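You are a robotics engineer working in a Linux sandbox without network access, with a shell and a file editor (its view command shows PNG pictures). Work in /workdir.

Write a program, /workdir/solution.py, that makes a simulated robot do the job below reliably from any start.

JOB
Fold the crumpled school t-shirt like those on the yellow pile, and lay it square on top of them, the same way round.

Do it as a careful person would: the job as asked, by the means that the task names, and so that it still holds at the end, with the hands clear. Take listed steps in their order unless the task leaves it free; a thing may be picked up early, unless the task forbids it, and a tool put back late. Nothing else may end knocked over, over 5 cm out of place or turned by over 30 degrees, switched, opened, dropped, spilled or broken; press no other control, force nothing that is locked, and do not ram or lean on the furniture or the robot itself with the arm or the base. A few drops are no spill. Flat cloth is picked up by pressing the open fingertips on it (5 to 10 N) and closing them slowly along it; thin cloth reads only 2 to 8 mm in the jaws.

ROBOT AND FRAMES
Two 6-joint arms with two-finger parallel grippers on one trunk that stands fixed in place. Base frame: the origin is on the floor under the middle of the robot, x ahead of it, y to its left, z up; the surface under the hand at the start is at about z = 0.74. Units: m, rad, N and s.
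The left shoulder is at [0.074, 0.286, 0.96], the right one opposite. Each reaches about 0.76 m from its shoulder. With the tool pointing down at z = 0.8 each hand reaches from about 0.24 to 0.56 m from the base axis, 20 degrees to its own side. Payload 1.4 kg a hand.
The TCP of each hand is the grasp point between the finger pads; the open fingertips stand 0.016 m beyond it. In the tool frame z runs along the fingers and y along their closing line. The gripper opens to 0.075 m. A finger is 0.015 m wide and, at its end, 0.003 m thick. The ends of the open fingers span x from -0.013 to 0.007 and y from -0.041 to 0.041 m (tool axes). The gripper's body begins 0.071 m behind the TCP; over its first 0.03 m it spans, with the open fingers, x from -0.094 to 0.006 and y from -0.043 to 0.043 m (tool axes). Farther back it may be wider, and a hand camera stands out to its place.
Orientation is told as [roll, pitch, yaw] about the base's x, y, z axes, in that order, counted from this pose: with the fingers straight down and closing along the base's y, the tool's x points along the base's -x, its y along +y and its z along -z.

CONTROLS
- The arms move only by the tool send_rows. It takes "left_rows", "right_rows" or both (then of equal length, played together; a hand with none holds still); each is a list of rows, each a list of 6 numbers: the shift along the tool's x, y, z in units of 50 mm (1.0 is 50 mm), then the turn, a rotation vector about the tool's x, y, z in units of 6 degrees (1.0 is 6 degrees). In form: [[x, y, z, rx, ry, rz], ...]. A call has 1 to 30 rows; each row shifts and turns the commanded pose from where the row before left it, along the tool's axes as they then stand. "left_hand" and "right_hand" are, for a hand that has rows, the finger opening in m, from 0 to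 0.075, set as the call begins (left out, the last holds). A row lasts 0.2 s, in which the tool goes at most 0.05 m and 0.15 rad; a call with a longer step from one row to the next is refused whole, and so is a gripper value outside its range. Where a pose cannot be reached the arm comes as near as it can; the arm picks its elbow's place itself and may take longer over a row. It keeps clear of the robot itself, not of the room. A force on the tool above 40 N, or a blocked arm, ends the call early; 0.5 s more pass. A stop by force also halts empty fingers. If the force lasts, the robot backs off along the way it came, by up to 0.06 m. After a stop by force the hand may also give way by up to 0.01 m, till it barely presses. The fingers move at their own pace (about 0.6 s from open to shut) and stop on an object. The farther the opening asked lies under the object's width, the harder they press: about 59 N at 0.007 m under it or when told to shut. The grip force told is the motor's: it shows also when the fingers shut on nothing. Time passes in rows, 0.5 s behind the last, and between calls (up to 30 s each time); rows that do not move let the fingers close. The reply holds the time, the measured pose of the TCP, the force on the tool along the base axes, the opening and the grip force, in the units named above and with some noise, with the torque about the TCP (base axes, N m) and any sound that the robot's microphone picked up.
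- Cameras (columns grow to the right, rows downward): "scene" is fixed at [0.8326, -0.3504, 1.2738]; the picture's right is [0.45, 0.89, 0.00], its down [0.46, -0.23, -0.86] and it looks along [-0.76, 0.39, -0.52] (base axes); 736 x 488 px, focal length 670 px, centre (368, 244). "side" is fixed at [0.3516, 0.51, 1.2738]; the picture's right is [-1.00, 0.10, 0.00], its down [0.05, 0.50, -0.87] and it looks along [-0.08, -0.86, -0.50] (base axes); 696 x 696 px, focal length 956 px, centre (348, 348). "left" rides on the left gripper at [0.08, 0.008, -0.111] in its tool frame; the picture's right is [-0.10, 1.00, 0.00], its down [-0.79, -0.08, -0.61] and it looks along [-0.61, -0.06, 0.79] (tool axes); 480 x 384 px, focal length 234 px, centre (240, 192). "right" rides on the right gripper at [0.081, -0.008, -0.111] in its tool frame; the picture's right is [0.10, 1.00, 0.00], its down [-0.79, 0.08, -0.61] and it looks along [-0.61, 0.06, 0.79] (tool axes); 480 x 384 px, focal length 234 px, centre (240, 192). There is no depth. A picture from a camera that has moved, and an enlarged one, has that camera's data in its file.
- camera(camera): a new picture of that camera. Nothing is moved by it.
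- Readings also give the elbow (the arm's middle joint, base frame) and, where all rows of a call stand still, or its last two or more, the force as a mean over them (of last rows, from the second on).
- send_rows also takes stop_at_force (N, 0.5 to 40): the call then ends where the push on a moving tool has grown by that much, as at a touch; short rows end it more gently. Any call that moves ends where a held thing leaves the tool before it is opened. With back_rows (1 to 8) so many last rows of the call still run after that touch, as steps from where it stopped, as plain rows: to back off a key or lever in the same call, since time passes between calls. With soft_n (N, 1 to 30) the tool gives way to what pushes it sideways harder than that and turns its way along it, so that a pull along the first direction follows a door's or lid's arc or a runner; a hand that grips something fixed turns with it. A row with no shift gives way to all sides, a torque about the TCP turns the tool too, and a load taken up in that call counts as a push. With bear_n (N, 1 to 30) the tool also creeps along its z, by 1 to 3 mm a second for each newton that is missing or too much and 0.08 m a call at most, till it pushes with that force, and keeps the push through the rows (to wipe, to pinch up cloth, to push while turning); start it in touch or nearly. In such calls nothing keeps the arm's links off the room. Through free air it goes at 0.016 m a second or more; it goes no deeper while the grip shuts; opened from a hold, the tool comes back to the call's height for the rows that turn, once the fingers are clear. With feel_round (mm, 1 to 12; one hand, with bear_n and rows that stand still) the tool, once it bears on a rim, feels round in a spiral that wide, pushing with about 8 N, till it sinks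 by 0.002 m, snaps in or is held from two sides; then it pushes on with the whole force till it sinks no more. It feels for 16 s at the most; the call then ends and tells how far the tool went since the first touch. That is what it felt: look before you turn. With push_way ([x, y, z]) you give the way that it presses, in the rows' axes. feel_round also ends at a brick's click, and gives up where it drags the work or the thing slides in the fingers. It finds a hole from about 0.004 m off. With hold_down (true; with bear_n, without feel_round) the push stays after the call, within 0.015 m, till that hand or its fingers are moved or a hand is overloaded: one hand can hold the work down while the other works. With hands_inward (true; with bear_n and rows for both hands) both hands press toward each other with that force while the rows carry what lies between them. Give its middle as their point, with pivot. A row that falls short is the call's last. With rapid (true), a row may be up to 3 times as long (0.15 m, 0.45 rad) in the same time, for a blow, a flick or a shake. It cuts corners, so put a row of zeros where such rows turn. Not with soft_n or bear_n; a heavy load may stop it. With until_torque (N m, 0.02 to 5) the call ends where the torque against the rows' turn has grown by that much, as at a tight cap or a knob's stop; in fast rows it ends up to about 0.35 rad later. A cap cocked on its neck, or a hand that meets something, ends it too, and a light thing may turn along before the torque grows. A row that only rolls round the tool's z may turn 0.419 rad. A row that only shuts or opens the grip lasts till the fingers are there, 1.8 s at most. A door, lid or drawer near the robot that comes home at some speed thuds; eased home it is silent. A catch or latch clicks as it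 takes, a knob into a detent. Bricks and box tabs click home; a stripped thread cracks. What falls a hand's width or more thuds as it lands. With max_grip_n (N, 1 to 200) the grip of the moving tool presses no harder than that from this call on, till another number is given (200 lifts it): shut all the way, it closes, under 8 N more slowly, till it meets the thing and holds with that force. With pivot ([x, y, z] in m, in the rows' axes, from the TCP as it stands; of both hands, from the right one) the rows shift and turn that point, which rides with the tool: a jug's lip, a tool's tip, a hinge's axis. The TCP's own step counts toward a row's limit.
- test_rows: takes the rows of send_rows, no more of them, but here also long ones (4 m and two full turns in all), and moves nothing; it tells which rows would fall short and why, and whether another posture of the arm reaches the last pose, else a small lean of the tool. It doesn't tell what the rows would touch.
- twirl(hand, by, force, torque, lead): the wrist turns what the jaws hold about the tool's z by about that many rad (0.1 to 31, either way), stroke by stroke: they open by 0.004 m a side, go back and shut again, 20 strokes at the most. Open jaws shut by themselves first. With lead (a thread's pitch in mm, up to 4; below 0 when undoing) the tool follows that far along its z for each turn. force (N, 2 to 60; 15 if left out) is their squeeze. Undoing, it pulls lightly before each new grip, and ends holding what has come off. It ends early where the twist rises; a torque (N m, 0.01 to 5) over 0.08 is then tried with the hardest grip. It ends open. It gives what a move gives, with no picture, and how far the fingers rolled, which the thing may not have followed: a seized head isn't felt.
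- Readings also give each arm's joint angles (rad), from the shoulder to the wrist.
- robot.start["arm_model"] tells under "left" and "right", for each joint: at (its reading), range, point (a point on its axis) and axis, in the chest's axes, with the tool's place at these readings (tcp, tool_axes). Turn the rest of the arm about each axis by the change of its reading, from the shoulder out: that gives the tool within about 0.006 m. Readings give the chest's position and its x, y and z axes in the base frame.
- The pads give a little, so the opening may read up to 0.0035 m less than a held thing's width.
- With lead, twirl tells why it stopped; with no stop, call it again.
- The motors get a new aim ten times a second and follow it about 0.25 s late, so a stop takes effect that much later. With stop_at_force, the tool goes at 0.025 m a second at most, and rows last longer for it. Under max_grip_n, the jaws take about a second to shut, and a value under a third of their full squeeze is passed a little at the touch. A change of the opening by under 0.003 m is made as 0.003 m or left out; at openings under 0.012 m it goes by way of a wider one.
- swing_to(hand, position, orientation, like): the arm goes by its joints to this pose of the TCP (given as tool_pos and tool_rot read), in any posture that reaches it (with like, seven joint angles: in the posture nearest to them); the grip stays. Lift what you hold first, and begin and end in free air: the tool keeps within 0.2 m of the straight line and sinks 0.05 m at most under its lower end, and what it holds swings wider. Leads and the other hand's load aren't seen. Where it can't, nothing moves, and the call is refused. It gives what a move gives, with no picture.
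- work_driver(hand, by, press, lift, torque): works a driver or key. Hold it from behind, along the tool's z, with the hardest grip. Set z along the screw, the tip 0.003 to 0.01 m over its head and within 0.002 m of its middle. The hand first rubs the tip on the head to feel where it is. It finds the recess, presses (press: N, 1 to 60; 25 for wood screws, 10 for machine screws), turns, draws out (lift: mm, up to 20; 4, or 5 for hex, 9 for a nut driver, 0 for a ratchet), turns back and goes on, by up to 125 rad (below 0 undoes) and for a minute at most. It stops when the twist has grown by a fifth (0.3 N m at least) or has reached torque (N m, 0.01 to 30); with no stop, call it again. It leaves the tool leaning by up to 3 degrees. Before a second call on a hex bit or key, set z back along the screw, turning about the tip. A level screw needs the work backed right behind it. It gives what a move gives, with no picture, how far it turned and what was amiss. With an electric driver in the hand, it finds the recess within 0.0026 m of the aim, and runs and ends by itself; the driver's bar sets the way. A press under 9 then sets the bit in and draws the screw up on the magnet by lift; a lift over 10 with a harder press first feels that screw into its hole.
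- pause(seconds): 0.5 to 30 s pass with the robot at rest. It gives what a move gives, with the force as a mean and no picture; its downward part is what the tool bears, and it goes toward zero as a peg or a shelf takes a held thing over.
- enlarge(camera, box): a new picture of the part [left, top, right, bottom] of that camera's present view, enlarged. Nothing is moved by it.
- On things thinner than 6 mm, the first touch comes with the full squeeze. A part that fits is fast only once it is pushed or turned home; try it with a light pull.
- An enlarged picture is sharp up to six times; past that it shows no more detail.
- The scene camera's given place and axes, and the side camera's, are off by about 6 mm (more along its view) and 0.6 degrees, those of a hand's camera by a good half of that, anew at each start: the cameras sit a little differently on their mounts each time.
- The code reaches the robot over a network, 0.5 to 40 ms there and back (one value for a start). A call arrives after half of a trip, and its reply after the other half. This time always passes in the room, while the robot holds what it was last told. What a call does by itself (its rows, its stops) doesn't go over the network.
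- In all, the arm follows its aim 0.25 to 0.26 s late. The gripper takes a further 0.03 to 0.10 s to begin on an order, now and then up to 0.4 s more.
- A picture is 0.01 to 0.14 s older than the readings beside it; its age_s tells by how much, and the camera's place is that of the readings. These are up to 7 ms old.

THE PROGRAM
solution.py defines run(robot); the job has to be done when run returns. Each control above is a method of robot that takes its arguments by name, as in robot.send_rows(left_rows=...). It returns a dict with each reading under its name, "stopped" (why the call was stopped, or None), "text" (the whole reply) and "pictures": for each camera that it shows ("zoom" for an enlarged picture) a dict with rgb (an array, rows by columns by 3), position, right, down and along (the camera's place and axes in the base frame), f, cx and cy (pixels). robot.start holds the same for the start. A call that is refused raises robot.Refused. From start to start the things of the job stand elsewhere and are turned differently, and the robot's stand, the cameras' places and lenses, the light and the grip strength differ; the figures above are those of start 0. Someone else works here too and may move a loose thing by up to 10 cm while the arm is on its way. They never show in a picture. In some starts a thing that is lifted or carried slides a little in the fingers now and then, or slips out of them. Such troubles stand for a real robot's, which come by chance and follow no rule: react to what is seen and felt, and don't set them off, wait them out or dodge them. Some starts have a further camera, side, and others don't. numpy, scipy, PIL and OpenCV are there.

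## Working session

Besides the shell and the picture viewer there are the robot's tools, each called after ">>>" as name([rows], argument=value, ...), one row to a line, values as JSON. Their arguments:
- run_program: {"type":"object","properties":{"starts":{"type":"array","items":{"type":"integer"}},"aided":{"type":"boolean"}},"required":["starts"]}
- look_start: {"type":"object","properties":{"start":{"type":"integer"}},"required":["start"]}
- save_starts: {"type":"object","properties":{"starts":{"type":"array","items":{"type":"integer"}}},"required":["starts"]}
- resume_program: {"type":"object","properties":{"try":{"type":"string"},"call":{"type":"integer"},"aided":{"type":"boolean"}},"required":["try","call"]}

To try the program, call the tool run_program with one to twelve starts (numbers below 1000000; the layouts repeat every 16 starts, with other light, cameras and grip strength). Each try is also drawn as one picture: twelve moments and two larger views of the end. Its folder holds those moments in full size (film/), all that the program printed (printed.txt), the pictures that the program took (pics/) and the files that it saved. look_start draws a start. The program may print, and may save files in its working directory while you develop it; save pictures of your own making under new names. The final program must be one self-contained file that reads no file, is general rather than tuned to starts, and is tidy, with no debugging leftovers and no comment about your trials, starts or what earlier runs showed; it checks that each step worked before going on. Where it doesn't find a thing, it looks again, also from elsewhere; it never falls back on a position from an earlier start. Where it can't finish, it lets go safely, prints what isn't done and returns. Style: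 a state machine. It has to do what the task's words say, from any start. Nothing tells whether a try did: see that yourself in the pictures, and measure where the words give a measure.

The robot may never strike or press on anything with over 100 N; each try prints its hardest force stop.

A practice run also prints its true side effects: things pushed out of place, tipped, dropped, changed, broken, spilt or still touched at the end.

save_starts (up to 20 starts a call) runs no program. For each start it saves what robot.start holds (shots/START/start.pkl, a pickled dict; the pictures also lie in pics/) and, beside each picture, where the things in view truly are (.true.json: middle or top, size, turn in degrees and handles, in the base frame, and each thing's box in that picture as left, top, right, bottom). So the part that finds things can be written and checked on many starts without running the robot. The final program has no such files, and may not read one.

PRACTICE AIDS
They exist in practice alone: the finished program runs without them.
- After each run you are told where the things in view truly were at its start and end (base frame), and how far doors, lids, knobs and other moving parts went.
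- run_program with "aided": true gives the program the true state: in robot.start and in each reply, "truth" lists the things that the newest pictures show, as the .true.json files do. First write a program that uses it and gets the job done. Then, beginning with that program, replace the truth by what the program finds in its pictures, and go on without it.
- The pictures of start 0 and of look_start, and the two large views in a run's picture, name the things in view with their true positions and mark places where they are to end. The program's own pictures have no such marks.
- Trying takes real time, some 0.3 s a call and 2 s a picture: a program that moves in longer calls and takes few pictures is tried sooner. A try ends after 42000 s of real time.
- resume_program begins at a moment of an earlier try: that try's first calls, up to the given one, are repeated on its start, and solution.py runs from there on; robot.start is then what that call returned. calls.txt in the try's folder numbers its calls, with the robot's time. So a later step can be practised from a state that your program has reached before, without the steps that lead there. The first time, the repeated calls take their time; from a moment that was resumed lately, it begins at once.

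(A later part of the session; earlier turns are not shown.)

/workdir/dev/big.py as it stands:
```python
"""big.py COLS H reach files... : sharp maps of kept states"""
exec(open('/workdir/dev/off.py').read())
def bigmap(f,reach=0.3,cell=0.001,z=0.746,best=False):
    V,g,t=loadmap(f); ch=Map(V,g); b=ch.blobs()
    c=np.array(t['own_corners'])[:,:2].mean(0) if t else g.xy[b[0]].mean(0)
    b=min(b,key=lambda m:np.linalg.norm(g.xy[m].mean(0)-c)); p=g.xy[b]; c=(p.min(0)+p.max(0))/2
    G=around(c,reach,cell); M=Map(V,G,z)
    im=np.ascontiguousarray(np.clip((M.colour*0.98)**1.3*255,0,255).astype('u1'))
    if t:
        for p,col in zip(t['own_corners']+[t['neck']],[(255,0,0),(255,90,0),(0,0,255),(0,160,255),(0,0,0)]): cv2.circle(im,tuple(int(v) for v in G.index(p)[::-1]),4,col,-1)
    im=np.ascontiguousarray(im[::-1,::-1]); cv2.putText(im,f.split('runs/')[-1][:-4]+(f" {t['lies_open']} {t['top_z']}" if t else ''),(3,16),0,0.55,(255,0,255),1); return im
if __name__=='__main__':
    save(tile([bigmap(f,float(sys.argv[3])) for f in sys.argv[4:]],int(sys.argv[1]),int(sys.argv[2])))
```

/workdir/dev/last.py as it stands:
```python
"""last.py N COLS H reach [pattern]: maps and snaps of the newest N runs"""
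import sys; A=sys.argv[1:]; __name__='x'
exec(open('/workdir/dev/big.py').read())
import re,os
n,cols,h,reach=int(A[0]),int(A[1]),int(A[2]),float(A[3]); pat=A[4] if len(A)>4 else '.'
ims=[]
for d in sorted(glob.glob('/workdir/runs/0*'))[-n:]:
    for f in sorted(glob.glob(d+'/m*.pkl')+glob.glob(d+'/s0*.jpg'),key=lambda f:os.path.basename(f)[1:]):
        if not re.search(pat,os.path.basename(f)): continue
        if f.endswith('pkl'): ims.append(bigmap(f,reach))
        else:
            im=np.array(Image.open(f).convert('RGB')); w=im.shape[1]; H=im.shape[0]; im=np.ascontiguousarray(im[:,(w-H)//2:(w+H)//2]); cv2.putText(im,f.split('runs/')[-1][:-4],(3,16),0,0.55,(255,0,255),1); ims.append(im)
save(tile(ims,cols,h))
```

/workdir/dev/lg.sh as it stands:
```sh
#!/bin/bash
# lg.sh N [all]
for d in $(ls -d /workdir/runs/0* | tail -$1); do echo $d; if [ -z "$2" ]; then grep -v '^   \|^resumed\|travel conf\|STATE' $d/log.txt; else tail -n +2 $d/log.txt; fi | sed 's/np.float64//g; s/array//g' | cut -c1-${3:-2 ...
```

```bash
cd /workdir; cat dev/src/50_job.py
```

```text
# ---------------------------------------------------------------- the job

P = {}
# Postures for the first look round: radius, outward swing, height, lean and spin of the tool.
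SURVEY = [(0.20, -35, 1.02, 0, 0), (0.30, -35, 0.98, 0, 60), (0.25, -25, 1.08, 20, 0), (0.42, -10, 0.95, 0, -80),
          (0.42, 20, 0.90, 25, 0), (0.33, 40, 0.98, 0, 0), (0.22, 35, 1.02, 0, 0)]


def spread_over(grid, mask, count=90):
    """About so many table points, evenly spread over a mask."""
    step = max(1, int(np.sqrt(mask.sum() / count)))
    return at(grid.xy[::step, ::step][mask[::step, ::step]], TABLE)


def points_in(polygon, margin=0.03):
    return spread_over(ROOM, grown(ROOM.fill(polygon), margin / ROOM.cell))


def box(along, sideways):
    """The corners of a rectangle between two limits each way."""
    return np.array([(along[i], sideways[j]) for i, j in ((0, 0), (0, 1), (1, 1), (1, 0))], float)


class Job:
    """The state machine: each state is a method that returns the next one."""

    def __init__(self, robot):
        self.hands = Hands(robot)
        self.table = self.free = self.room = self.pile = self.cloth = self.frame = None
        self.trails = self.spreads = 0

    # ---- looking

    def survey(self):
        hands, views = self.hands, []
        for radius, swing, height, lean, spin in SURVEY:
            goals = {}
            for hand, side in SIDE.items():
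                out = heading(np.radians(swing * side))
                R = posed(np.radians((swing + spin) * side), out * np.radians(lean))
                goals[hand] = inverse(hand, at(shoulder_axis(hand)[:2] + radius * out, height), R)[0]
            hands.travel(goals, hold=1)
            views += [hands.view(hand) for hand in SIDE]
        for hand, arm in hands.arms.items():
            own = [view for view in views if view.hand == hand]
            arm.white = table_white(own)
            for view in own:
                view.classify(arm.white)
        agreed = calibrate(views, hands.arms, ROOM)
        self.table, bare = find_table(views, agreed)
        self.pile = find_pile(views, self.table)
        chart = Map(views, ROOM)
        self.free = find_room(self.table, bare, chart.cloth)
        self.see_pile()
        self.cloth = self.shirt_in(chart)
        self.keep('survey', chart, lines=[(self.pile.corners(), (255, 0, 0)), (ROOM.outline(self.room > 0), (0, 0, 255))])  # DEV
        return self.take_tip

    def nearer_hand(self, xy):
        return min(SIDE, key=lambda hand: np.linalg.norm(xy - shoulder_axis(hand)[:2]))

    def see_pile(self):
        """Measure the pile from near by."""
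        hand = self.nearer_hand(self.pile.centre)
        points = points_in(self.pile.corners(), 0.05)
        views = self.hands.look(at(points, self.pile.top), [hand], least=3)
        top = badge_height(views, self.pile.centre) or self.pile.top
        self.pile = find_stack(views, self.pile.centre, top) or self.pile
        self.room = depth_in(self.free & ~ROOM.fill(self.pile.corners(0.02)), ROOM)
        self.trace('pile', self.pile.centre, self.pile.way, self.pile.top, self.pile.length, self.pile.width, self.pile.badge)  # DEV
        self.keep('pile', self.pile.chart, lines=[(self.pile.corners(), (255, 0, 0))])  # DEV

    def shirt_in(self, chart):
        grid = chart.grid
        chart.cloth &= (ROOM.sample(self.table, grid.xy) > 0.5) & ~grid.fill(self.pile.corners(0.025))
        blobs = chart.blobs()
        return Cloth(chart, blobs[0]) if blobs else None

    def see_shirt(self, expected, hands=tuple(SIDE)):
        """Look at the points where the shirt should be, and then at whatever of its outline is still unseen."""
        grid = around(expected.mean(0), 0.42)
        views = self.hands.look(expected, hands)
        for _ in range(2):
            chart = Map(views, grid)
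            self.cloth = self.shirt_in(chart)
            if self.cloth is None:
                raise Setback('the shirt is not where it was')
            unseen = grown(self.cloth.mask, 4) & ~chart.seen
            if unseen.sum() < 30 or len(hands) < 2:
                break
            views += self.hands.look(spread_over(grid, grown(unseen, 12), 40), hands, rounds=1)
        return self.cloth

    # ---- opening the shirt out

    def grasp_for(self, hand, spot, inward, slant=0.6):
        """The best tool axes for pinching up a tip, and their cost."""
        axes, _, costs = self.hands.pinch_poses(hand, spot, across(inward), slant)
        return (axes[0], costs[0]) if len(axes) else (None, np.inf)

    def trail_site(self, lead):
        route = [(-0.22, 0, 0.56), (-0.1, 0, 0.47), (0.27, 0, 0.2)]
        ends = [(-0.2, 0, 0), (-0.05, 0, 0)]
        site, cost = find_site(self.room, box((-0.2, 0.3), (-0.08, 0.08)),
                               {lead: route + ends, OTHER[lead]: ends}, SIDE[lead], 90)
        return cost, lead, site, route

    def take_tip(self):
        """Pinch up the most pointed place of the outline."""
        cloth = self.see_shirt(spread_over(self.cloth.grid, grown(self.cloth.mask, 0.03 / self.cloth.grid.cell)))
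        options = []
        for hand in SIDE:
            effort = self.trail_site(hand)[0]
            for index in np.argsort(cloth.bluntness)[:150:6]:
                spot, inward = cloth.grip_at(index, 0.025)
                axes, cost = self.grasp_for(hand, spot, inward)
                options.append((effort + cloth.bluntness[index] + 0.05 * cost, index, hand, spot, axes))
        _, _, self.lead, spot, axes = min(options)
        self.keep('heap', cloth.chart, [spot], cloth.mask)  # DEV
        if axes is None:
            raise Setback('the shirt is out of reach')
        self.hands.stand_aside([OTHER[self.lead]])
        self.hands.pinch({self.lead: (spot, axes)})
        self.trails = self.spreads = 0
        return self.trail

    def trail(self):
        """Let the shirt hang from one hand and draw it out on the table, so that its lowest corner lies free."""
        hands, lead = self.hands, self.lead
        site, route = self.trail_site(lead)[2:]
        here, route = hands[lead].tip, site.above(route)
        hands.carry({lead: [at(here, TABLE + 0.25), at((here + route[0]) / 2, TABLE + 0.5), route[0]]}, firm=0)
        self.snap('hang')  # DEV
        hands.carry({lead: route[1:]}, firm=0)
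        cloth = self.see_shirt(points_in(site.place(box((-0.24, 0.08), (-0.08, 0.08)))), [OTHER[lead]])
        spot, inward = cloth.grip_at(cloth.tip_towards(-site.way))
        self.trace('trail', lead, site.origin, site.way, 'tip', site.local(spot))  # DEV
        self.keep('trail', cloth.chart, [spot], cloth.mask)  # DEV
        self.trails += 1
        hand = OTHER[lead] if self.trails > 1 else lead
        axes = self.grasp_for(hand, spot, inward)[0]
        if axes is None:
            raise Setback('the free corner is out of reach')
        if hand == lead:
            hands.let_go([lead])
            hands.stand_aside([OTHER[lead]])
        hands.pinch({hand: (spot, axes)})
        return self.trail if hand == lead else self.spread

    def hang(self, goals):
        """Lift the shirt with both hands to two places, never drawing them farther apart than at either end."""
        tips = {hand: self.hands[hand].tip for hand in SIDE}
        middle, line = (tips['left'] + tips['right']) / 2, (tips['left'] - tips['right'])[:2]
        new_middle, new_line = (goals['left'] + goals['right']) / 2, (goals['left'] - goals['right'])[:2]
        swing = wrap(bearing(new_line) - bearing(line))
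        shares, rises = np.array([0.05, 0.35, 0.75, 1]), np.array([0.25, 0.6, 0.9, 1])
        halves = (np.linalg.norm(line) * (1 - shares) + np.linalg.norm(new_line) * shares) / 2
        centres = middle[:2] + shares[:, None] * (new_middle - middle)[:2]
        offsets = halves[:, None] * heading(bearing(line) + shares * swing)
        self.hands.carry({hand: at(centres + side * offsets, tips[hand][2] + rises * (goals[hand][2] - tips[hand][2]))
                          for hand, side in SIDE.items()}, swing * shares, firm=0.05)

    def spread_site(self, span):
        depth, last = (0.35, 0.02) if span > 0.4 else (0.46, 0.16)
        profile = [(-0.22, 0.5), (-0.22, depth + 0.04), (-0.12, depth - 0.03), (0.17, last + 0.04), (0.21, last), (0.21, 0.015)]
        routes = {hand: np.insert(profile, 1, side * span / 2, 1) for hand, side in SIDE.items()}
        footprint = np.array([(0.21, span / 2), (0.21, 0), (0.21, -span / 2), (0, -0.19), (-0.17, -0.16), (-0.17, 0.16), (0, 0.19)])
        return find_site(self.room, footprint, routes)[0], routes

    def spread(self):
        """Hold the shirt up taut between both hands, and draw it down on the table."""
        hands = self.hands
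        site, routes = self.spread_site(0.48)
        apart = min(np.linalg.norm(hands['left'].tip - hands['right'].tip), 0.44)
        self.hang({hand: site.above((-0.17, side * max(apart, 0.22) / 2, 0.48)) for hand, side in SIDE.items()})
        span = hands.stretch(0.52)
        self.snap('spread')  # DEV
        site, routes = self.spread_site(span - 0.005)
        self.trace('spread', round(span, 3), site.origin, site.way)  # DEV
        hands.carry({hand: site.above(route) for hand, route in routes.items()}, firm=0.05)
        self.ends = {hand: hands[hand].tip[:2] for hand in SIDE}
        hands.let_go(list(SIDE))
        self.site = site
        self.spreads += 1
        self.see_shirt(points_in(site.place(box((-0.2, 0.22), (-span / 2 - 0.03, span / 2 + 0.03)))))
        return self.take_stock

    def take_stock(self):
        """Choose the next two corners: one side of the shirt if it lies open, else the lowest corner and a held one."""
        cloth = self.cloth
        frame, score = match_shirt(cloth)
        self.trace('stock', round(score, 3), frame.origin, frame.way, 'badge', cloth.chart.badge.sum() * 0.04)  # DEV
        self.keep('stock', cloth.chart, [], cloth.mask, [(frame.place(SHIRT), (0, 255, 0) if score > 0.68 else (255, 0, 0))])  # DEV
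        if score > 0.68:
            self.frame = frame
            return self.take_hem
        if self.spreads > 3:
            return self.take_tip
        apex = cloth.grip_at(cloth.tip_towards(-self.site.way))
        options = []
        for hand, side in SIDE.items():
            end = cloth.grip_at(cloth.tip_towards(self.site.axes.T @ [0.5, side], self.ends[hand], 0.05))
            grasps, cost = self.hands.choose({hand: end, OTHER[hand]: apex})
            options.append((cost + 5 * (hand != self.lead), hand, grasps))
        cost, hand, grasps = min(options)
        if not np.isfinite(cost):
            return self.take_tip
        self.hands.pinch(grasps)
        self.lead = OTHER[hand]
        return self.spread

    def face_up(self):
        """Whether the badge shows at its place in the pattern."""
        chart = self.cloth.chart
        near = np.linalg.norm(self.frame.local(chart.grid.xy) - [0.28, 0], axis=-1) < 0.08
        return (chart.badge & near).sum() * chart.grid.cell ** 2 > 0.0005

    def take_hem(self):
        """Pinch both corners of the hem."""
        cloth, frame = self.cloth, self.frame
        corners = [cloth.grip_at(cloth.tip_towards(frame.axes.T @ (-1, side), frame.place(HEM * [1, side]), 0.06))
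                   for side in (1, -1)]
        options = [self.hands.choose(dict(zip(SIDE, corners[::side]))) + (side,) for side in (1, -1)]
        grasps, cost, side = min(options, key=lambda option: option[1])
        if grasps is None or not np.isfinite(cost):
            return self.take_tip
        self.span = np.linalg.norm(corners[0][0] - corners[1][0])
        self.laying_away = (side > 0) == P.get('up', self.face_up())
        self.trace('hem', round(cost, 2), side, 'away', self.laying_away, 'span', self.span)  # DEV
        self.hands.pinch(grasps)
        return self.lay_flat

    def lay_flat(self):
        """Hold the shirt up by its hem, and draw it down on the table, face down and with the collar trailing."""
        hands, sign, span = self.hands, 1 if self.laying_away else -1, self.span + P.get('wider', 0.0)
        profile = [(-0.2, 0.44), (-0.17, 0.37), (0.14, 0.08), (0.2, P.get('drop', 0.04))]
        routes = {hand: np.insert(profile, 1, sign * side * span / 2, 1) for hand, side in SIDE.items()}
        later = {hand: np.r_[routes[hand], [(-0.13, sign * side * 0.24, 0), (0.17, sign * side * 0.15, 0)]]
                 for hand, side in SIDE.items()}
        site, cost = find_site(self.room, SHIRT * [-1, 1] + [0.21, 0], later, 0 if self.laying_away else np.pi)
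        self.trace('lay site', site.origin, site.way, round(cost, 2))  # DEV
        self.hang({hand: site.above(route[0]) for hand, route in routes.items()})
        self.snap('hem')  # DEV
        hands.carry({hand: site.above(route[1:]) for hand, route in routes.items()}, firm=0.5, step=0.04,
                    tilts=-site.way * np.array([[0], [0.3], [P.get('back', 0.5)]]))
        hands.let_go(list(SIDE))
        self.frame = Frame(site.place((0.21, 0)), -site.way)
        self.see_shirt(points_in(self.frame.place(SHIRT)))
        return self.check_lay

    def check_lay(self):
        """Fit the pattern to the sides and shoulders of the shirt."""
        half = np.r_[beaded(np.array([(0.04, 0.155), (0.2, 0.155)]), 0.02), beaded(HALF_SHIRT[4:], 0.01)]
        self.frame, misses = settle(self.frame, self.cloth, np.r_[half, half * [1, -1]])
        self.trace('lay', self.frame.origin, self.frame.way, 'up', self.face_up(), (misses[::2] * 1000).round())  # DEV
        self.keep('laid', self.cloth.chart, [], self.cloth.mask, [(self.frame.place(SHIRT), (0, 255, 0))])  # DEV
        if self.face_up():
            return self.take_hem
        self.sides = [1, -1]
        return self.fold_side

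    # ---- folding

    def fold(self, routes, tilts, closing, opening=0.04, slant=0.8):
        """Pinch a flap at the starts of one or two routes and take it along them, tilting the tools with the cloth."""
        hands, options = self.hands, []
        for order in (('left', 'right'), ('right', 'left')):
            plan = dict(zip(order, routes))
            grasps, cost = hands.choose({hand: (route[0, :2], across(closing)) for hand, route in plan.items()}, slant, tilts[0])
            options.append((cost + sum(strain(hand, route).sum() for hand, route in plan.items()), grasps, plan))
        cost, grasps, plan = min(options, key=lambda option: option[0])
        self.trace('fold', round(cost, 2), grasps and [(h, plan[h][0], plan[h][-1], np.r_[yaw_and_lean(g[1])]) for h, g in grasps.items()])  # DEV
        if cost > 10:
            raise Setback('a flap is out of reach')
        hands.pinch(grasps, opening)
        hands.carry({hand: route[1:] for hand, route in plan.items()}, tilts=tilts[1:], firm=1, step=0.03)
        self.trace('  tilt', [np.r_[yaw_and_lean(hands[h].pose[1])] for h in plan])  # DEV
        self.snap('folded')  # DEV
        hands.let_go(list(plan))

    def fold_side(self):
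        """Fold in one side by its sleeve and its lower end."""
        frame, side, cloth = self.frame, self.sides.pop(0), self.cloth
        V = P['side'][side]
        line, out, routes = self.pile.width / 2 + 0.005, side * frame.axes[1], []
        for along, most, loss in ((0.025, 0.2, V['loss'][0]), (0.31, V.get('most', 0.3), V['loss'][1])):
            edge = frame.local(cloth.outline) * [1, side]
            sideways = min(np.max(edge[np.abs(edge[:, 0] - along) < 0.012, 1]) - V['inset'], most)
            reach = sideways - line
            places = line + np.array([reach, 0.7 * reach, 0, -0.7 * (reach - loss), loss - reach])
            heights = np.array([0, 0.55, 0.7, 0.5, 0]) * reach + np.array([0, 0, 0.2, 0.5, 1]) * V['land']
            routes.append(frame.above(np.c_[np.full(5, along), side * places, heights]))
        tilts, closing = out * np.array(V['tilts'])[:, None], frame.way if V['along'] else out
        if V.get('single'):
            routes[1][:, :2] -= np.outer([0, 0.2, 0.5, 0.8, 1], V['single'] * frame.way)
            self.fold(routes[1:], tilts, closing, V.get('opening', 0.04))
            self.see_shirt(points_in(frame.place(box((0, 0.41), (-0.17, 0.17)))))
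            self.keep('half', self.cloth.chart, [], self.cloth.mask, [(frame.place(box((0, 0.41), (-line, line))), (0, 255, 0))])  # DEV
            self.fold(routes[:1], tilts, closing, V.get('opening', 0.04))
        else:
            self.fold(routes, tilts, closing, V.get('opening', 0.04))
        self.see_shirt(points_in(frame.place(box((0, 0.41), (-0.17, 0.17)))))
        self.keep('fold', self.cloth.chart, [], self.cloth.mask, [(frame.place(box((0, 0.41), (-line, line))), (0, 255, 0))])  # DEV
        return self.fold_side if self.sides else self.fold_hem

    def measure(self):
        packet = Packet(self.cloth.chart, self.cloth.mask)
        self.trace('packet', packet.centre, packet.way, packet.length, packet.width, packet.fullness)  # DEV
        self.keep('packet', self.cloth.chart, [], self.cloth.mask, [(packet.corners(), (255, 0, 0))])  # DEV
        axes = np.array([packet.way, across(packet.way), -packet.way, -across(packet.way)])
        best = np.argmax(axes @ self.frame.way)
        if best % 2:
            packet.length, packet.width = packet.width, packet.length
        packet.way = axes[best]
        return packet

    def fold_hem(self):
        strip = self.measure()
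        spot = strip.place(0.02 - strip.length / 2)
        reach = strip.length - self.pile.length - 0.008 - 0.02
        self.fold(spot, strip.way * (2 * reach - 0.015), 0.04, P.get('hem_opening', 0.07), 0.3)
        self.see_shirt(points_in(strip.place(np.array([-0.05, -0.05, 0.21, 0.21]), np.array([-0.1, 0.1, 0.1, -0.1]))))
        self.measure()
        return self.stack

    def stack(self):
        """Take the packet by its fold, let it hang, and lay it on the pile with its other face up."""
        hands, packet = self.hands, self.measure()
        self.see_pile()
        pile, hand, inset = self.pile, self.nearer_hand(self.pile.centre), 0.022
        spot, free = packet.place(inset - packet.length / 2), packet.length - inset
        high = pile.top + free + 0.04
        far, last = packet.length / 2, inset - packet.length / 2
        route = [at(spot + 0.3 * free * packet.way, TABLE + 0.6 * free), at(spot + 0.6 * free * packet.way, high),
                 at(pile.place(far + 0.01), high), at(pile.place(far - 0.005), pile.top + free),
                 at(pile.place(far - 0.55 * free), pile.top + 0.55 * free), at(pile.place(last), pile.top + 0.02)]
        swing = wrap(bearing(-pile.way) - bearing(packet.way))
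        options = []
        for R in hands.pinch_poses(hand, spot, across(packet.way), 0.15)[0][:12]:
            for total in (swing, swing - np.sign(swing) * 2 * np.pi):
                turns = total * np.array([0, 0, 1, 1, 1, 1])
                options.append((hands.course(hand, (at(spot, TABLE), R), route, turns, firm=3)[1], len(options), R, turns))
        if not options:
            raise Setback('the folded shirt is out of reach')
        cost, _, R, turns = min(options)
        self.trace('stack', hand, round(cost, 2), turns[-1])  # DEV
        hands.stand_aside([OTHER[hand]])
        hands.pinch({hand: (spot, R)}, 0.05, top=0.04)
        tips, axes = hands.course(hand, hands[hand].pose, route, turns, firm=3)[0]
        hands.glide({hand: (tips[:9], axes[:9])}, step=0.04)
        self.snap('carry')  # DEV
        hands.glide({hand: (tips[9:], axes[9:])}, step=0.025)
        hands.stay([hand], grip={hand: 0.05}, touching=True)
        hands.rise([hand], pile.top + 0.1)
        return self.check_stack

    def check_stack(self):
        pile = self.pile
        views = self.hands.look(at(points_in(pile.corners(), 0.05), pile.top), [self.nearer_hand(pile.centre)], least=3)
        self.keep('stacked', Map(views, around(pile.centre, 0.24, 0.001), pile.top + 0.018), lines=[(pile.corners(), (255, 0, 0))])  # DEV

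    def recover(self, setback):
        self.trace('SETBACK', setback)  # DEV
        for arm in self.hands.arms.values():
            arm.holding = False
        self.hands.let_go(list(SIDE), OPEN)
        near = (self.room > 0) & (np.minimum(strain('left', at(ROOM.xy, TABLE)), 1) + np.minimum(strain('right', at(ROOM.xy, TABLE)), 1) < 0.1)
        self.see_shirt(spread_over(ROOM, near))
        return self.take_tip


def run(robot):
    job = Job(robot)
```

```bash
cd /workdir; cat dev/src/30_move.py
```

```text
# ---------------------------------------------------------------- moving

PARKED = {hand: np.array([0.25 * side, 0.0, 1.75, 1.35, 0.0, 0.0]) for hand, side in SIDE.items()}


class Setback(Exception):
    """A step did not work out; the job lets go and takes stock anew."""


class Hands:
    """Moves both arms along true fingertip poses and takes their pictures."""

    def __init__(self, robot):
        self.robot = robot
        self.arms = {hand: Arm(hand, robot.start) for hand in SIDE}
        self.lookouts = {}

    def __getitem__(self, hand):
        return self.arms[hand]

    def send(self, aims, grip=None, touching=False, **options):
        """Play commanded poses, one a row, and check that whatever was held still is."""
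        length = len(next(iter(aims.values()))[0])
        for first in range(0, length, 30):
            call = dict(options)
            for hand, (places, axes) in aims.items():
                arm = self.arms[hand]
                p = np.r_[[arm.aim[0]], places[first:first + 30]]
                R = np.r_[[arm.aim[1]], axes[first:first + 30]]
                shifts = np.einsum('nji,nj->ni', R[:-1], np.diff(p, axis=0)) / 0.05
                turns = Rotation.from_matrix(np.swapaxes(R[:-1], 1, 2) @ R[1:]).as_rotvec() / np.radians(6)
                call[hand + '_rows'] = np.hstack([shifts, turns]).tolist()
                if grip and hand in grip:
                    call[hand + '_hand'] = float(grip[hand])
                    arm.holding &= grip[hand] == 0
                arm.aim = p[-1], R[-1]
            reply = self.robot.send_rows(**call)
            for arm in self.arms.values():
                arm.note(reply)
            short = any('out of reach' in key for key in reply)
            missed = max(np.linalg.norm(self.arms[hand].aim[0] - self.arms[hand].read[0]) for hand in aims)
            self.trace_call(call, reply)  # DEV
            for hand in aims:
                self._follow(self.arms[hand], short or bool(reply['stopped']), touching)
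            if any(arm.holding and arm.width < 0.0006 for arm in self.arms.values()):
                raise Setback('the shirt slipped from the fingers')
            if reply['stopped']:
                raise Setback('a move was stopped: %s' % reply['stopped'])
            if short and (missed > 0.03 or first + 30 < length):
                raise Setback('a move fell short')

    @staticmethod
    def _follow(arm, cut_short, touching):
        """Keep the commanded pose in step with the robot's, which a stop or a push shifts."""
        if touching and not cut_short:
            arm.unsure = True
            return
        share = 1.0 if cut_short or arm.unsure else 0.4
        lag = Rotation.from_matrix(arm.read[1] @ arm.aim[1].T).as_rotvec()
        arm.aim = arm.aim[0] + share * (arm.read[0] - arm.aim[0]), turn(share * lag) @ arm.aim[1]
        arm.unsure = cut_short

    def play(self, aims, step=0.048, swing=0.145, hold=0, **options):
        """Follow commanded poses, equally many for each hand, at an even pace."""
        paths, costs = {}, []
        for hand, (places, axes) in aims.items():
            aim = self.arms[hand].aim
            paths[hand] = places, turns = np.r_[[aim[0]], places], Rotation.from_matrix(np.r_[[aim[1]], axes])
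            costs += [np.linalg.norm(np.diff(places, axis=0), axis=1) / step,
                      (turns[:-1].inv() * turns[1:]).magnitude() / swing]
        clock = np.r_[0, np.cumsum(np.max(costs, 0) + 1e-6)]
        ticks = np.r_[np.linspace(0, clock[-1], int(np.ceil(clock[-1])) + 1)[1:], [clock[-1]] * hold]
        return self.send({hand: (np.stack([np.interp(ticks, clock, column) for column in places.T], -1),
                                 Slerp(clock, turns)(ticks).as_matrix())
                          for hand, (places, turns) in paths.items()}, **options)

    def glide(self, paths, **options):
        """Follow true fingertip poses."""
        return self.play({hand: self.arms[hand].command(np.reshape(tips, (-1, 3)), np.reshape(axes, (-1, 3, 3)))
                          for hand, (tips, axes) in paths.items()}, **options)

    def shift(self, moves, **options):
        """Shift hands without turning them."""
        return self.play({hand: ((self.arms[hand].aim[0] + move)[None], self.arms[hand].aim[1][None])
                          for hand, move in moves.items()}, **options)

    def stay(self, hands, rows=1, **options):
        return self.send({hand: tuple(np.repeat(part[None], rows, 0) for part in self.arms[hand].aim)
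                          for hand in hands}, **options)

    def course(self, hand, pose, points, turns=0.0, tilts=(0.0, 0.0), firm=0.3, other=None):
        """Fingertip poses from a pose through points, and their cost; the tool is to turn and tilt as given."""
        points = np.r_[[pose[0]], np.reshape(points, (-1, 3))]
        shares = np.linspace(0, 1, len(points))[1:]
        yaw, tilt = yaw_and_lean(pose[1])
        turns = np.r_[0, turns * shares if np.isscalar(turns) else turns]
        tilts = np.r_[[tilt], np.broadcast_to(tilts, (len(shares), 2))]
        marks = np.linspace(0, len(shares), 3 * len(shares) + 1)[1:]
        path = np.stack([np.interp(marks, np.arange(len(points)), column) for column in np.c_[points, turns, tilts].T], -1)
        axes, cost = self.arms[hand].axes_along(pose[1], path[:, :3], yaw + path[:, 3], path[:, 4:], firm, other)
        return (path[:, :3], axes), cost

    def carry(self, routes, turns=0.0, tilts=(0.0, 0.0), firm=0.3, **options):
        """Take the fingertips through points, turning and tilting the tools, and leaning them as the reach asks."""
        paths, order = {}, list(routes)
        for hand in order + order[:-1]:
            other = self.arms[OTHER[hand]]
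            body = None if other.hand in routes else other.balls
            if other.hand in paths:
                body = balls(other.hand, other.solve(*paths[other.hand])[0])
            paths[hand] = self.course(hand, self.arms[hand].pose, routes[hand], turns, tilts, firm, body)[0]
        self.glide(paths, **options)

    def stretch(self, longest):
        """Draw the hands apart step by step till the cloth holds them back; returns the length between them."""
        left, right = self.arms['left'], self.arms['right']
        line = unit(left.tip - right.tip)
        lag = 0.0
        while lag < 0.014 and np.linalg.norm(left.tip - right.tip) < longest:
            self.carry({hand: self.arms[hand].pose[0] + 0.018 * side * line for hand, side in SIDE.items()}, touching=True)
            lag = (left.aim[0] - left.read[0] - right.aim[0] + right.read[0]) @ line
        left.unsure = right.unsure = False
        return np.linalg.norm(left.tip - right.tip) - 0.3 * lag

    def travel(self, goals, **options):
        """Go by the joints to joint angles, through free air and clear of the other arm."""
        shares = np.linspace(0, 1, 17)[1:, None]
        ways = {hand: self.arms[hand].joints + shares * (q - self.arms[hand].joints) for hand, q in goals.items()}
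        bodies = [balls(hand, ways[hand]) if hand in ways else self.arms[hand].balls for hand in SIDE]
        present = gap_between(self.arms['left'].balls, self.arms['right'].balls)
        gaps = gap_between(*bodies)
        if gaps[:-1].min() < min(0.01, present - 0.003, gaps[-1] - 0.003):
            self.trace('travel conflict', gaps.round(3))  # DEV
            self.stand_aside([hand for hand in SIDE if not self.arms[hand].holding])
            for hand, q in goals.items():
                self._swing({hand: q}, **options)
        else:
            self._swing(goals, **options)

    def _swing(self, goals, **options):
        aims = {}
        for hand, q in goals.items():
            start = self.arms[hand].joints
            places, axes = forward(hand, start + np.linspace(0, 1, 13)[1:, None] * (q - start))[:2]
            places[:, 2] = np.maximum(places[:, 2], min(self.arms[hand].aim[0][2], places[-1, 2]))
            aims[hand] = places, axes
        self.play(aims, step=0.07, swing=0.26, rapid=True, **options)

    def stand_aside(self, hands):
        """Park empty hands high up before their own shoulders."""
        self.rise(hands)
        self._swing({hand: PARKED[hand] for hand in hands})

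    def rise(self, hands, height=TABLE + 0.11, **options):
        """Lift hands straight out of the cloth."""
        low = [hand for hand in hands if self.arms[hand].pose[0][2] < height - 0.01]
        if low:
            self.carry({hand: at(self.arms[hand].pose[0], height) for hand in low}, **options)

    def let_go(self, hands, opening=0.03):
        self.stay(hands, grip={hand: opening for hand in hands}, touching=True)
        self.rise(hands)

    def view(self, hand):
        view = View(hand, self.robot.camera(camera=hand)['pictures'][hand], self.arms)
        if self.arms[hand].white is not None:
            view.classify(self.arms[hand].white)
        return view

    def _lookouts(self, hand):
        """Many high postures of an arm, with the place and axes of its camera."""
        if hand not in self.lookouts:
            q = np.random.default_rng(0).uniform([-1.1, -0.5, 0.6, 0.9, -0.6, -1.95], [1.1, 0.9, 1.9, 1.46, 0.6, 1.95],
                                                 (9000, 6))
            p, R = forward(hand, q)[:2]
            good = (p[:, 2] > TABLE + 0.2) & (R[:, 2, 2] < -0.7) & (own_gap(hand, q) > 0.02) & (np.abs(p[:, 1]) < 0.66)
            side = SIDE[hand]
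            axes = np.array([[-0.1 * side, 0.995, 0], [-0.785, -0.079 * side, -0.615], [-0.612, -0.061 * side, 0.789]])
            self.lookouts[hand] = q[good], p[good] + R[good] @ HAND_CAMERA, axes @ np.swapaxes(R[good], 1, 2)
        return self.lookouts[hand]

    def _best_lookout(self, hand, points, known, other, taken):
        """The posture whose picture adds the most to what is known of these points."""
        q, places, axes = self._lookouts(hand)
        rays = points - places[:, None]
        local = rays @ np.swapaxes(axes, 1, 2)
        cells = np.clip(local[..., :2] / np.maximum(local[..., 2:], 1e-3) * [SIDE[hand], 1] * 50 + 60, 0, 119).astype(int)
        clear = np.zeros((120, 120), np.uint8)
        clear[23:98, 13:108] = 1
        cv2.fillPoly(clear, [(GRIPPER_OUTLINE * 50 + 60).astype(np.int32)], 0)
        quality = grown(clear, -3)[cells[..., 1], cells[..., 0]] * (0.4 - 0.6 * unit(rays)[..., 2] ** 3)
        effort = np.abs(q - self.arms[hand].joints).max(1)
        for view in taken:
            effort += 10 * (np.linalg.norm(places - view.position, axis=1) < 0.1)
        order = np.argsort(0.03 * effort - np.maximum(quality - known, 0).mean(1))[:150]
        ways, room = unit(rays[order]), other[0] - places[order, None]
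        hidden = (np.linalg.norm(np.cross(ways[:, :, None], room[:, None]), axis=-1) < other[1] + 0.015).any(-1)
        quality = quality[order] * ~hidden
        score = np.maximum(quality - known, 0).mean(1) - 0.03 * effort[order]
        score += 10 * np.minimum(gap_between(balls(hand, q[order]), other) - 0.04, 0)
        return q[order[np.argmax(score)]], quality[np.argmax(score)]

    def look(self, points, hands=tuple(SIDE), rounds=3, least=1):
        """Views from empty hands that together show these points."""
        self.rise(hands)
        known, views = np.zeros(len(points)), []
        for _ in range(rounds):
            goals, expected = {}, known
            for hand in sorted(hands, key=lambda name: -SIDE[name] * points[:, 1].mean()):
                other = OTHER[hand]
                if other in goals:
                    body = balls(other, goals[other])
                elif other in hands:
                    body = balls(other, PARKED[other])
                else:
                    body = self.arms[other].balls
                goals[hand], quality = self._best_lookout(hand, points, 0.8 * expected, body, views)
                expected = np.maximum(expected, quality)
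            self.travel(goals, grip={hand: OPEN for hand in hands}, hold=1)
            for hand in hands:
                view = self.view(hand)
                views.append(view)
                shown = ndimage.map_coordinates(view.clear, view.project(points)[:, ::-1].T, order=0)
                known = np.maximum(known, shown * (0.4 - 0.6 * unit(points - view.position)[:, 2] ** 3))
            if (known > 0.45).mean() >= 0.97 and len(views) >= least:
                break
        return views

    def pinch_poses(self, hand, spot, closing, slant=0.6, tilt=(0.0, 0.0), z=TABLE):
        """Tool axes that reach a spot with both fingertips level, the best first, their joint angles and costs."""
        yaws = np.radians(np.arange(0, 360, 15)) + bearing(closing)
        yaws, leans = (a.ravel() for a in np.meshgrid(yaws, np.radians(np.arange(-45, 46, 5))))
        leans = heading(yaws) * leans[:, None]
        R = posed(yaws, leans)
        q, slack = self.arms[hand].solve(at(spot, z), R)
        slack = np.minimum(slack, self.arms[hand].solve(at(spot, z + 0.07), R)[1])
        askew = wrap(yaws + np.pi / 2 - bearing(closing), np.pi)
        cost = 2 * ((leans - tilt) ** 2).sum(1) + 0.1 * q[:, 5] ** 2 + (askew / slant) ** 2
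        order = np.argsort(cost)
        order = order[(slack[order] > 0) & (cost[order] < 20)]
        return R[order], q[order], cost[order]

    def choose(self, grips, slant=0.6, tilt=(0.0, 0.0)):
        """The best (spot, tool axes) for one or both hands at their (spot, way inwards), and the cost."""
        options = [[part[:70] for part in self.pinch_poses(hand, spot, across(inward), slant, tilt)]
                   for hand, (spot, inward) in grips.items()]
        axes, joints, costs = zip(*options)
        total = costs[0]
        if len(grips) > 1:
            one, two = grips
            gaps = gap_between(balls(one, joints[0][:, None]), balls(two, joints[1][None]))
            total = np.where(gaps > 0.018, costs[0][:, None] + costs[1] + 20 * np.maximum(0.04 - gaps, 0), np.inf)
        if not np.isfinite(total).any():
            return None, np.inf
        picks = np.unravel_index(total.argmin(), total.shape)
        return {hand: (grips[hand][0], own[pick]) for hand, own, pick in zip(grips, axes, picks)}, total.min()

    def pinch(self, grasps, opening=0.04, force=6, z=TABLE, top=0.025):
        """Press open fingertips on the cloth at each (spot, axes) and close them along it."""
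        self.rise(list(grasps), z + 0.07)
        above = {hand: self.arms[hand].solve(at(spot, z + 0.07), R)[0] for hand, (spot, R) in grasps.items()}
        idle = [hand for hand in SIDE if hand not in grasps and not self.arms[hand].holding]
        if idle:
            above[idle[0]] = PARKED[idle[0]]
        self.travel(above, grip={hand: opening for hand in grasps})
        self.glide({hand: ([at(spot, z + top), at(spot, z + 0.005)], [R, R]) for hand, (spot, R) in grasps.items()},
                   step=0.025, touching=True)
        self.stay(grasps, 2, bear_n=force, touching=True)
        for hand in grasps:
            arm = self.arms[hand]
            arm.aim = at(arm.aim[0], arm.read[0][2] - 0.001 * force), arm.aim[1]
        self.stay(grasps, grip={hand: 0.0 for hand in grasps}, max_grip_n=50, touching=True)
        for hand in grasps:
            self.arms[hand].holding = self.arms[hand].width > 0.0008
        if not all(self.arms[hand].holding for hand in grasps):
            raise Setback('the fingers shut on nothing')


def yaw_and_lean(R):
    """The yaw and lean from which posed gives these tool axes."""
    lean = unit(R[:2, 2]) * np.arctan2(np.linalg.norm(R[:2, 2]), -R[2, 2])
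    return bearing(-(turn(at(across(lean), 0.0)) @ R)[:, 0]), lean
```

>>> resume_program(try="013_start2", call=87, aided=true)

```text
start 2: the program ran to its end; ended at 146 s after 12 calls; force stops 0; side effects: none; picture: runs/017_start2/film.png
truly, at the start (base frame, m): yellow school t-shirt middle [0.399, -0.026, 0.77], its own corners (two of the hem, then the upper outer ends) [[0.363, -0.026, 0.741], [0.353, 0.032, 0.742], [0.347, -0.009, 0.763], [0.432, -0.014, 0.741]], the middle of its top edge [0.411, 0.046, 0.743], 21% lying open; folded school t-shirt middle [0.305, -0.415, 0.771], turned -89.0 degrees; folded school t-shirt middle [0.315, -0.411, 0.75], turned -91.0 degrees
truly, at the end (base frame, m): yellow school t-shirt middle [0.435, -0.031, 0.747], its own corners (two of the hem, then the upper outer ends) [[0.215, -0.161, 0.742], [0.236, 0.083, 0.747], [0.531, 0.061, 0.759], [0.545, -0.198, 0.741]], the middle of its top edge [0.631, -0.005, 0.742], 71% lying open
setback fold_side a move fell short
```

```bash
cd /workdir; dev/lg.sh 1 all; python dev/last.py 1 3 560 0.28; cat dev/devhooks.py
```

```text
/workdir/runs/017_start2
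[87 124s 0] STATE fold_side
[87 124s 0] fold 1.0 [('right', ([0.26 , 0.134, 0.74 ]), ([0.258, 0.054, 0.762]), ([1.814, 0.   , 0.   ])), ('left', ([0.546, 0.166, 0.74 ]), ([0.543, 0.037, 0.762]), ([ 1.552, -0.011, -0.611]))]
[87 124s 0] travel conflict [0.042 0.038 0.03  0.024 0.016 0.011 0.009 0.003 0.001 0.002 0.006 0.013 0.016 0.019 0.025 0.031]
   88 127.5s dt3.3 real7 l n13 tip[0.294 0.355 0.98 ] lag[-1. -2. -0.] F[-0.9, -0.5, -0.3] w0.0748 | r n13 tip[ 0.295 -0.359  0.985] lag[-1.  1.  3.] F[3.4, -0.8, 1.0] w0.0745 ['rapid'] 
   89 129.9s dt2.4 real4 r n9 tip[0.26  0.133 0.811] lag[-0. -2.  1.] F[3.0, 6.4, -0.2] w0.0405 ['rapid', 'right_hand'] 
   90 131.7s dt1.8 real4 l n6 tip[0.547 0.17  0.812] lag[1. 5. 2.] F[-6.1, -0.1, 0.7] w0.0399 ['rapid', 'left_hand'] 
   91 132.8s dt1.1 real11 l n3 tip[0.549 0.164 0.75 ] lag[ 3. -2.  5.] F[-0.8, 0.9, 1.5] w0.0399 | r n3 tip[0.262 0.137 0.747] lag[2. 3. 2.] F[-0.3, 1.7, 2.3] w0.0405 [] 
   92 133.8s dt1.0 real23 l n2 tip[0.549 0.161 0.746] lag[ 3. -5.  1.] F[-2.3, 0.6, 2.0] w0.0399 | r n2 tip[0.261 0.137 0.746] lag[2. 3. 1.] F[1.3, 6.2, 8.7] w0.0405 ['bear_n'] 
   93 135.6s dt1.8 real37 l n1 tip[0.548 0.16  0.745] lag[ 2. -6.  5.] F[2.6, 0.8, 0.9] w0.0032 | r n1 tip[0.263 0.135 0.746] lag[3. 1. 6.] F[1.7, 4.7, 8.8] w0.0027 ['max_grip_n', 'right_hand', 'left_hand'] 
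   94 138.0s dt2.4 real45 l n8 tip[0.545 0.032 0.764] lag[ 2. -5.  2.] F[-5.8, 3.6, 0.8] w0.0032 | r n8 tip[0.26  0.056 0.765] lag[2. 2. 3.] F[1.7, 2.9, -0.3] w0.0027 [] 
[94 138s 131]   tilt [([1.811, 0.009, 0.371]), ([ 1.553, -0.006, -0.   ])]
   97 143.6s dt5.6 real77 l n1 tip[0.545 0.031 0.763] lag[-1. -0. -1.] F[5.1, -2.2, -0.3] w0.0303 | r n1 tip[0.26  0.057 0.764] lag[-0.  0. -0.] F[0.5, 0.2, 0.0] w0.0298 ['right_hand', 'left_hand'] 
   98 144.9s dt1.3 real16 l n3 tip[0.547 0.033 0.853] lag[1. 1. 3.] F[4.8, -2.2, 0.0] w0.0303 | r n3 tip[0.258 0.055 0.848] lag[-2. -1. -2.] F[0.6, 0.6, -1.8] w0.0298 [] 
   99 146.2s dt1.3 real2 l n6 tip[0.545 0.053 0.908] lag[  12.  -49. -100.] F[-6.3, 2.4, -2.3] w0.0746 | r n6 tip[0.289 0.067 0.902] lag[ -64.    6. -238.] F[0.8, 1.6, -0.2] w0.075 ['rapid', 'right_hand', 'left_hand'] [(
[99 146s 231] END
import time, pickle, os, numpy as np, cv2
from PIL import Image
np.set_printoptions(precision=3, suppress=True, linewidth=220)
class Link:
    """counts calls, keeps the newest truth"""
    def __init__(s, robot, n=0):
        s.robot=robot; s.start=robot.start; s.Refused=robot.Refused; s.n=n; s.truth=None; s.last=None; s.t=robot.start.get('time',0); s.t0=time.time()
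    def __getattr__(s,name):
        if name.startswith('__'): raise AttributeError(name)
        f=getattr(s.robot,name)
        def g(**k):
            t=time.time(); r=f(**k); s.n+=1; s.last=r if 'left_tool_pos' in r else s.last; s.real=time.time()-t
            s.dt=r.get('time',s.t)-s.t; s.t=r.get('time',s.t)
            for x in r.get('truth') or []:
                if 'neck' in x: s.truth=x
            return r
        return g
def log(*a):
    with open('log.txt','a') as f: print(*a,file=f)
def trace(self,*a):
    r=getattr(self,'robot',None) or self.hands.robot
    log(f'[{r.n} {r.t:.0f}s {time.time()-r.t0:.0f}]',*a)
def trace_call(self,call,reply):
    r=self.robot
    notes=[(k,v) for k,v in reply.items() if isinstance(v,str) and k!='text']
    s=' | '.join(f"{h[0]} n{len(call[h+'_rows'])} tip{self.arms[h].tip} lag{((self.arms[h].read[0]-self.arms[h].aim[0])*1000).round(0)} F{reply[h+'_force']} w{reply[h+'_width']}" for h in ('left','right') if h+'_rows' in call)
    log(f'   {r.n} {r.t:.1f}s dt{r.dt:.1f} real{r.real:.0f}',s,[k for k in call if not k.endswith('_rows')],notes or '')
def picture(chart,marks=(),mask=None,lines=()):
    im=np.clip(chart.colour*215,0,255).astype('u1'); g=chart.grid
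    im=np.ascontiguousarray(im)
    m=chart.cloth if mask is None else mask
    cs=cv2.findContours(m.astype('u1'),cv2.RETR_LIST,cv2.CHAIN_APPROX_NONE)[0]
    cv2.drawContours(im,cs,-1,(255,255,255),1)
    for L,c in lines: cv2.polylines(im,[np.round(g.index(L)[:,::-1]).astype('i4')],True,c,1)
    for p,c in marks: cv2.circle(im,tuple(int(v) for v in g.index(p)[::-1]),3,c,-1)
    return np.ascontiguousarray(im[::-1,::-1])
def keep(self,name,chart,marks=(),mask=None,lines=()):
    r=self.hands.robot; marks=[(p,(255,0,255)) for p in marks]; t=r.truth
    if t:
        marks+=[(p,c) for p,c in zip(t['own_corners']+[t['neck']],[(255,0,0),(255,90,0),(0,0,255),(0,160,255),(0,0,0)])]
        trace(self,name,'truth',t['own_corners'],t['neck'],t['lies_open'],t['top_z'])
    im=picture(chart,marks,mask,lines)
    cv2.putText(im,f'{os.path.basename(os.getcwd()).split("start")[-1]}:{r.n} {name}',(3,13),0,0.45,(0,255,0),1)
    Image.fromarray(im).save(f'm{r.n:04d}_{name}.png')
    views=[{k:v for k,v in w.__dict__.items() if k in('hand','read','rgb','f','centre','given','offset','position','axes','pivot','basis')}|{'clear':np.packbits(w.clear),'white':self.hands[w.hand].white} for w in chart.views]
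    pickle.dump(dict(views=views,low=chart.grid.low,shape=chart.grid.shape,cell=chart.grid.cell,truth=t),open(f'm{r.n:04d}_{name}.pkl','wb'))
def snap(self,name):
    """enlarged views of the fixed cameras round the low hands"""
    r=self.hands.robot; tips=np.array([a.tip for a in self.hands.arms.values() if a.holding] or [np.r_[self.cloth.centre,0.76]]); c3=tips.mean(0); c3[2]=(c3[2]+0.74)/2
    for c in ('scene','side'):
        try:
            p=r.camera(camera=c)['pictures'][c]; im=np.asarray(p['rgb']); d=c3-np.array(p['position']); z=d@p['along']
            u,v,h=p['cx']+p['f']*(d@p['right'])/z,p['cy']+p['f']*(d@p['down'])/z,p['f']*0.27/z
            box=[int(max(u-h,0)),int(max(v-h*0.75,0)),int(min(u+h,im.shape[1])),int(min(v+h*0.75,im.shape[0]))]
            Image.fromarray(im).crop(box).resize((640,480),Image.LANCZOS).save(f's{r.n:04d}_{name}_{c}.jpg')
        except Exception as e: log('snap',e)
def install(ns):
    ns['Job'].snap=snap
    ns['Hands'].trace=trace; ns['Hands'].trace_call=trace_call; ns['Job'].trace=trace; ns['Job'].keep=keep
import glob, traceback
def drive(ns, robot, first=None, limit=40, setbacks=2, minutes=999, stop=(), prep=None):
    """runs the state machine, pickling the job before each state; picks a pickle up again when resumed"""
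    link=Link(robot); job=None
    if robot.start.get('time',0)>0.01:
        for f in sorted(glob.glob('/workdir/runs/*/state_*.key'),reverse=True):
            k=pickle.load(open(f,'rb'))
            if abs(k['time']-robot.start['time'])<0.6 and all(np.allclose(k[h],robot.start.get(h+'_tool_pos',k[h]),atol=0.002) for h in('left','right')):
                class U(pickle.Unpickler):
                    def find_class(s,m,n): return ns[n] if n in ns and m not in('numpy','builtins') and isinstance(ns[n],type) else super().find_class(m,n)
                job,name,link.n,link.truth=U(open(f[:-4]+'.pkl','rb')).load(); job.hands.robot=link; log('resumed',f,robot.start['time'],list(robot.start)); job.origin=getattr(job,'origin',f); break
        if job is None: print('no state'); return
    else: job=ns['Job'](link); name='survey'
    if prep: first=prep(job) or first
    state=getattr(job,first or name); n=0
    while state and n<limit and not (n and state.__name__ in stop) and (time.time()-link.t0<60*minutes or state.__name__ in('check_side','fold_side','fold_hem','stack','check_stack')):
        n+=1; trace(job,'STATE',state.__name__)
        try: dump(ns,job,state.__name__,link)
        except Exception: log(traceback.format_exc())
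        try:
            try: state=state()
            except ns['Setback'] as e:
                setbacks-=1; print('setback',state.__name__,e)
                if setbacks<0: break
                state=job.recover(e)
        except Exception:
            log(traceback.format_exc()); print(traceback.format_exc()[-300:]); break
    if job: dump(ns,job,state.__name__ if state else 'end',link)
    trace(job,'END'); return job
def dump(ns,job,name,link):
    if not link.last: return
    import sys,types,copy
    mod=ns['__name__']; old=sys.modules.get(mod); fake=types.ModuleType(mod); fake.__dict__.update(ns); sys.modules[mod]=fake
    r=job.hands.robot; job.hands.robot=None; lo=job.hands.lookouts; job.hands.lookouts={}
    class P(pickle.Pickler):
        def reducer_override(s,o):
            if type(o).__name__=='View': return (tuple,())
            if type(o).__name__=='Grid': return (ns['Grid'],(o.low,o.low+(np.array(o.shape)-0.5)*o.cell,o.cell))
            return NotImplemented
    try:
        P(open(f'state_{link.n:04d}_{name}.pkl','wb')).dump((job,name,link.n,link.truth))
        pickle.dump({'time':link.last['time'],**{h:link.last[h+'_tool_pos'] for h in('left','right')}},open(f'state_{link.n:04d}_{name}.key','wb'))
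    finally:
        job.hands.robot=r; job.hands.lookouts=lo
        if old is None: del sys.modules[mod]
        else: sys.modules[mod]=old
```

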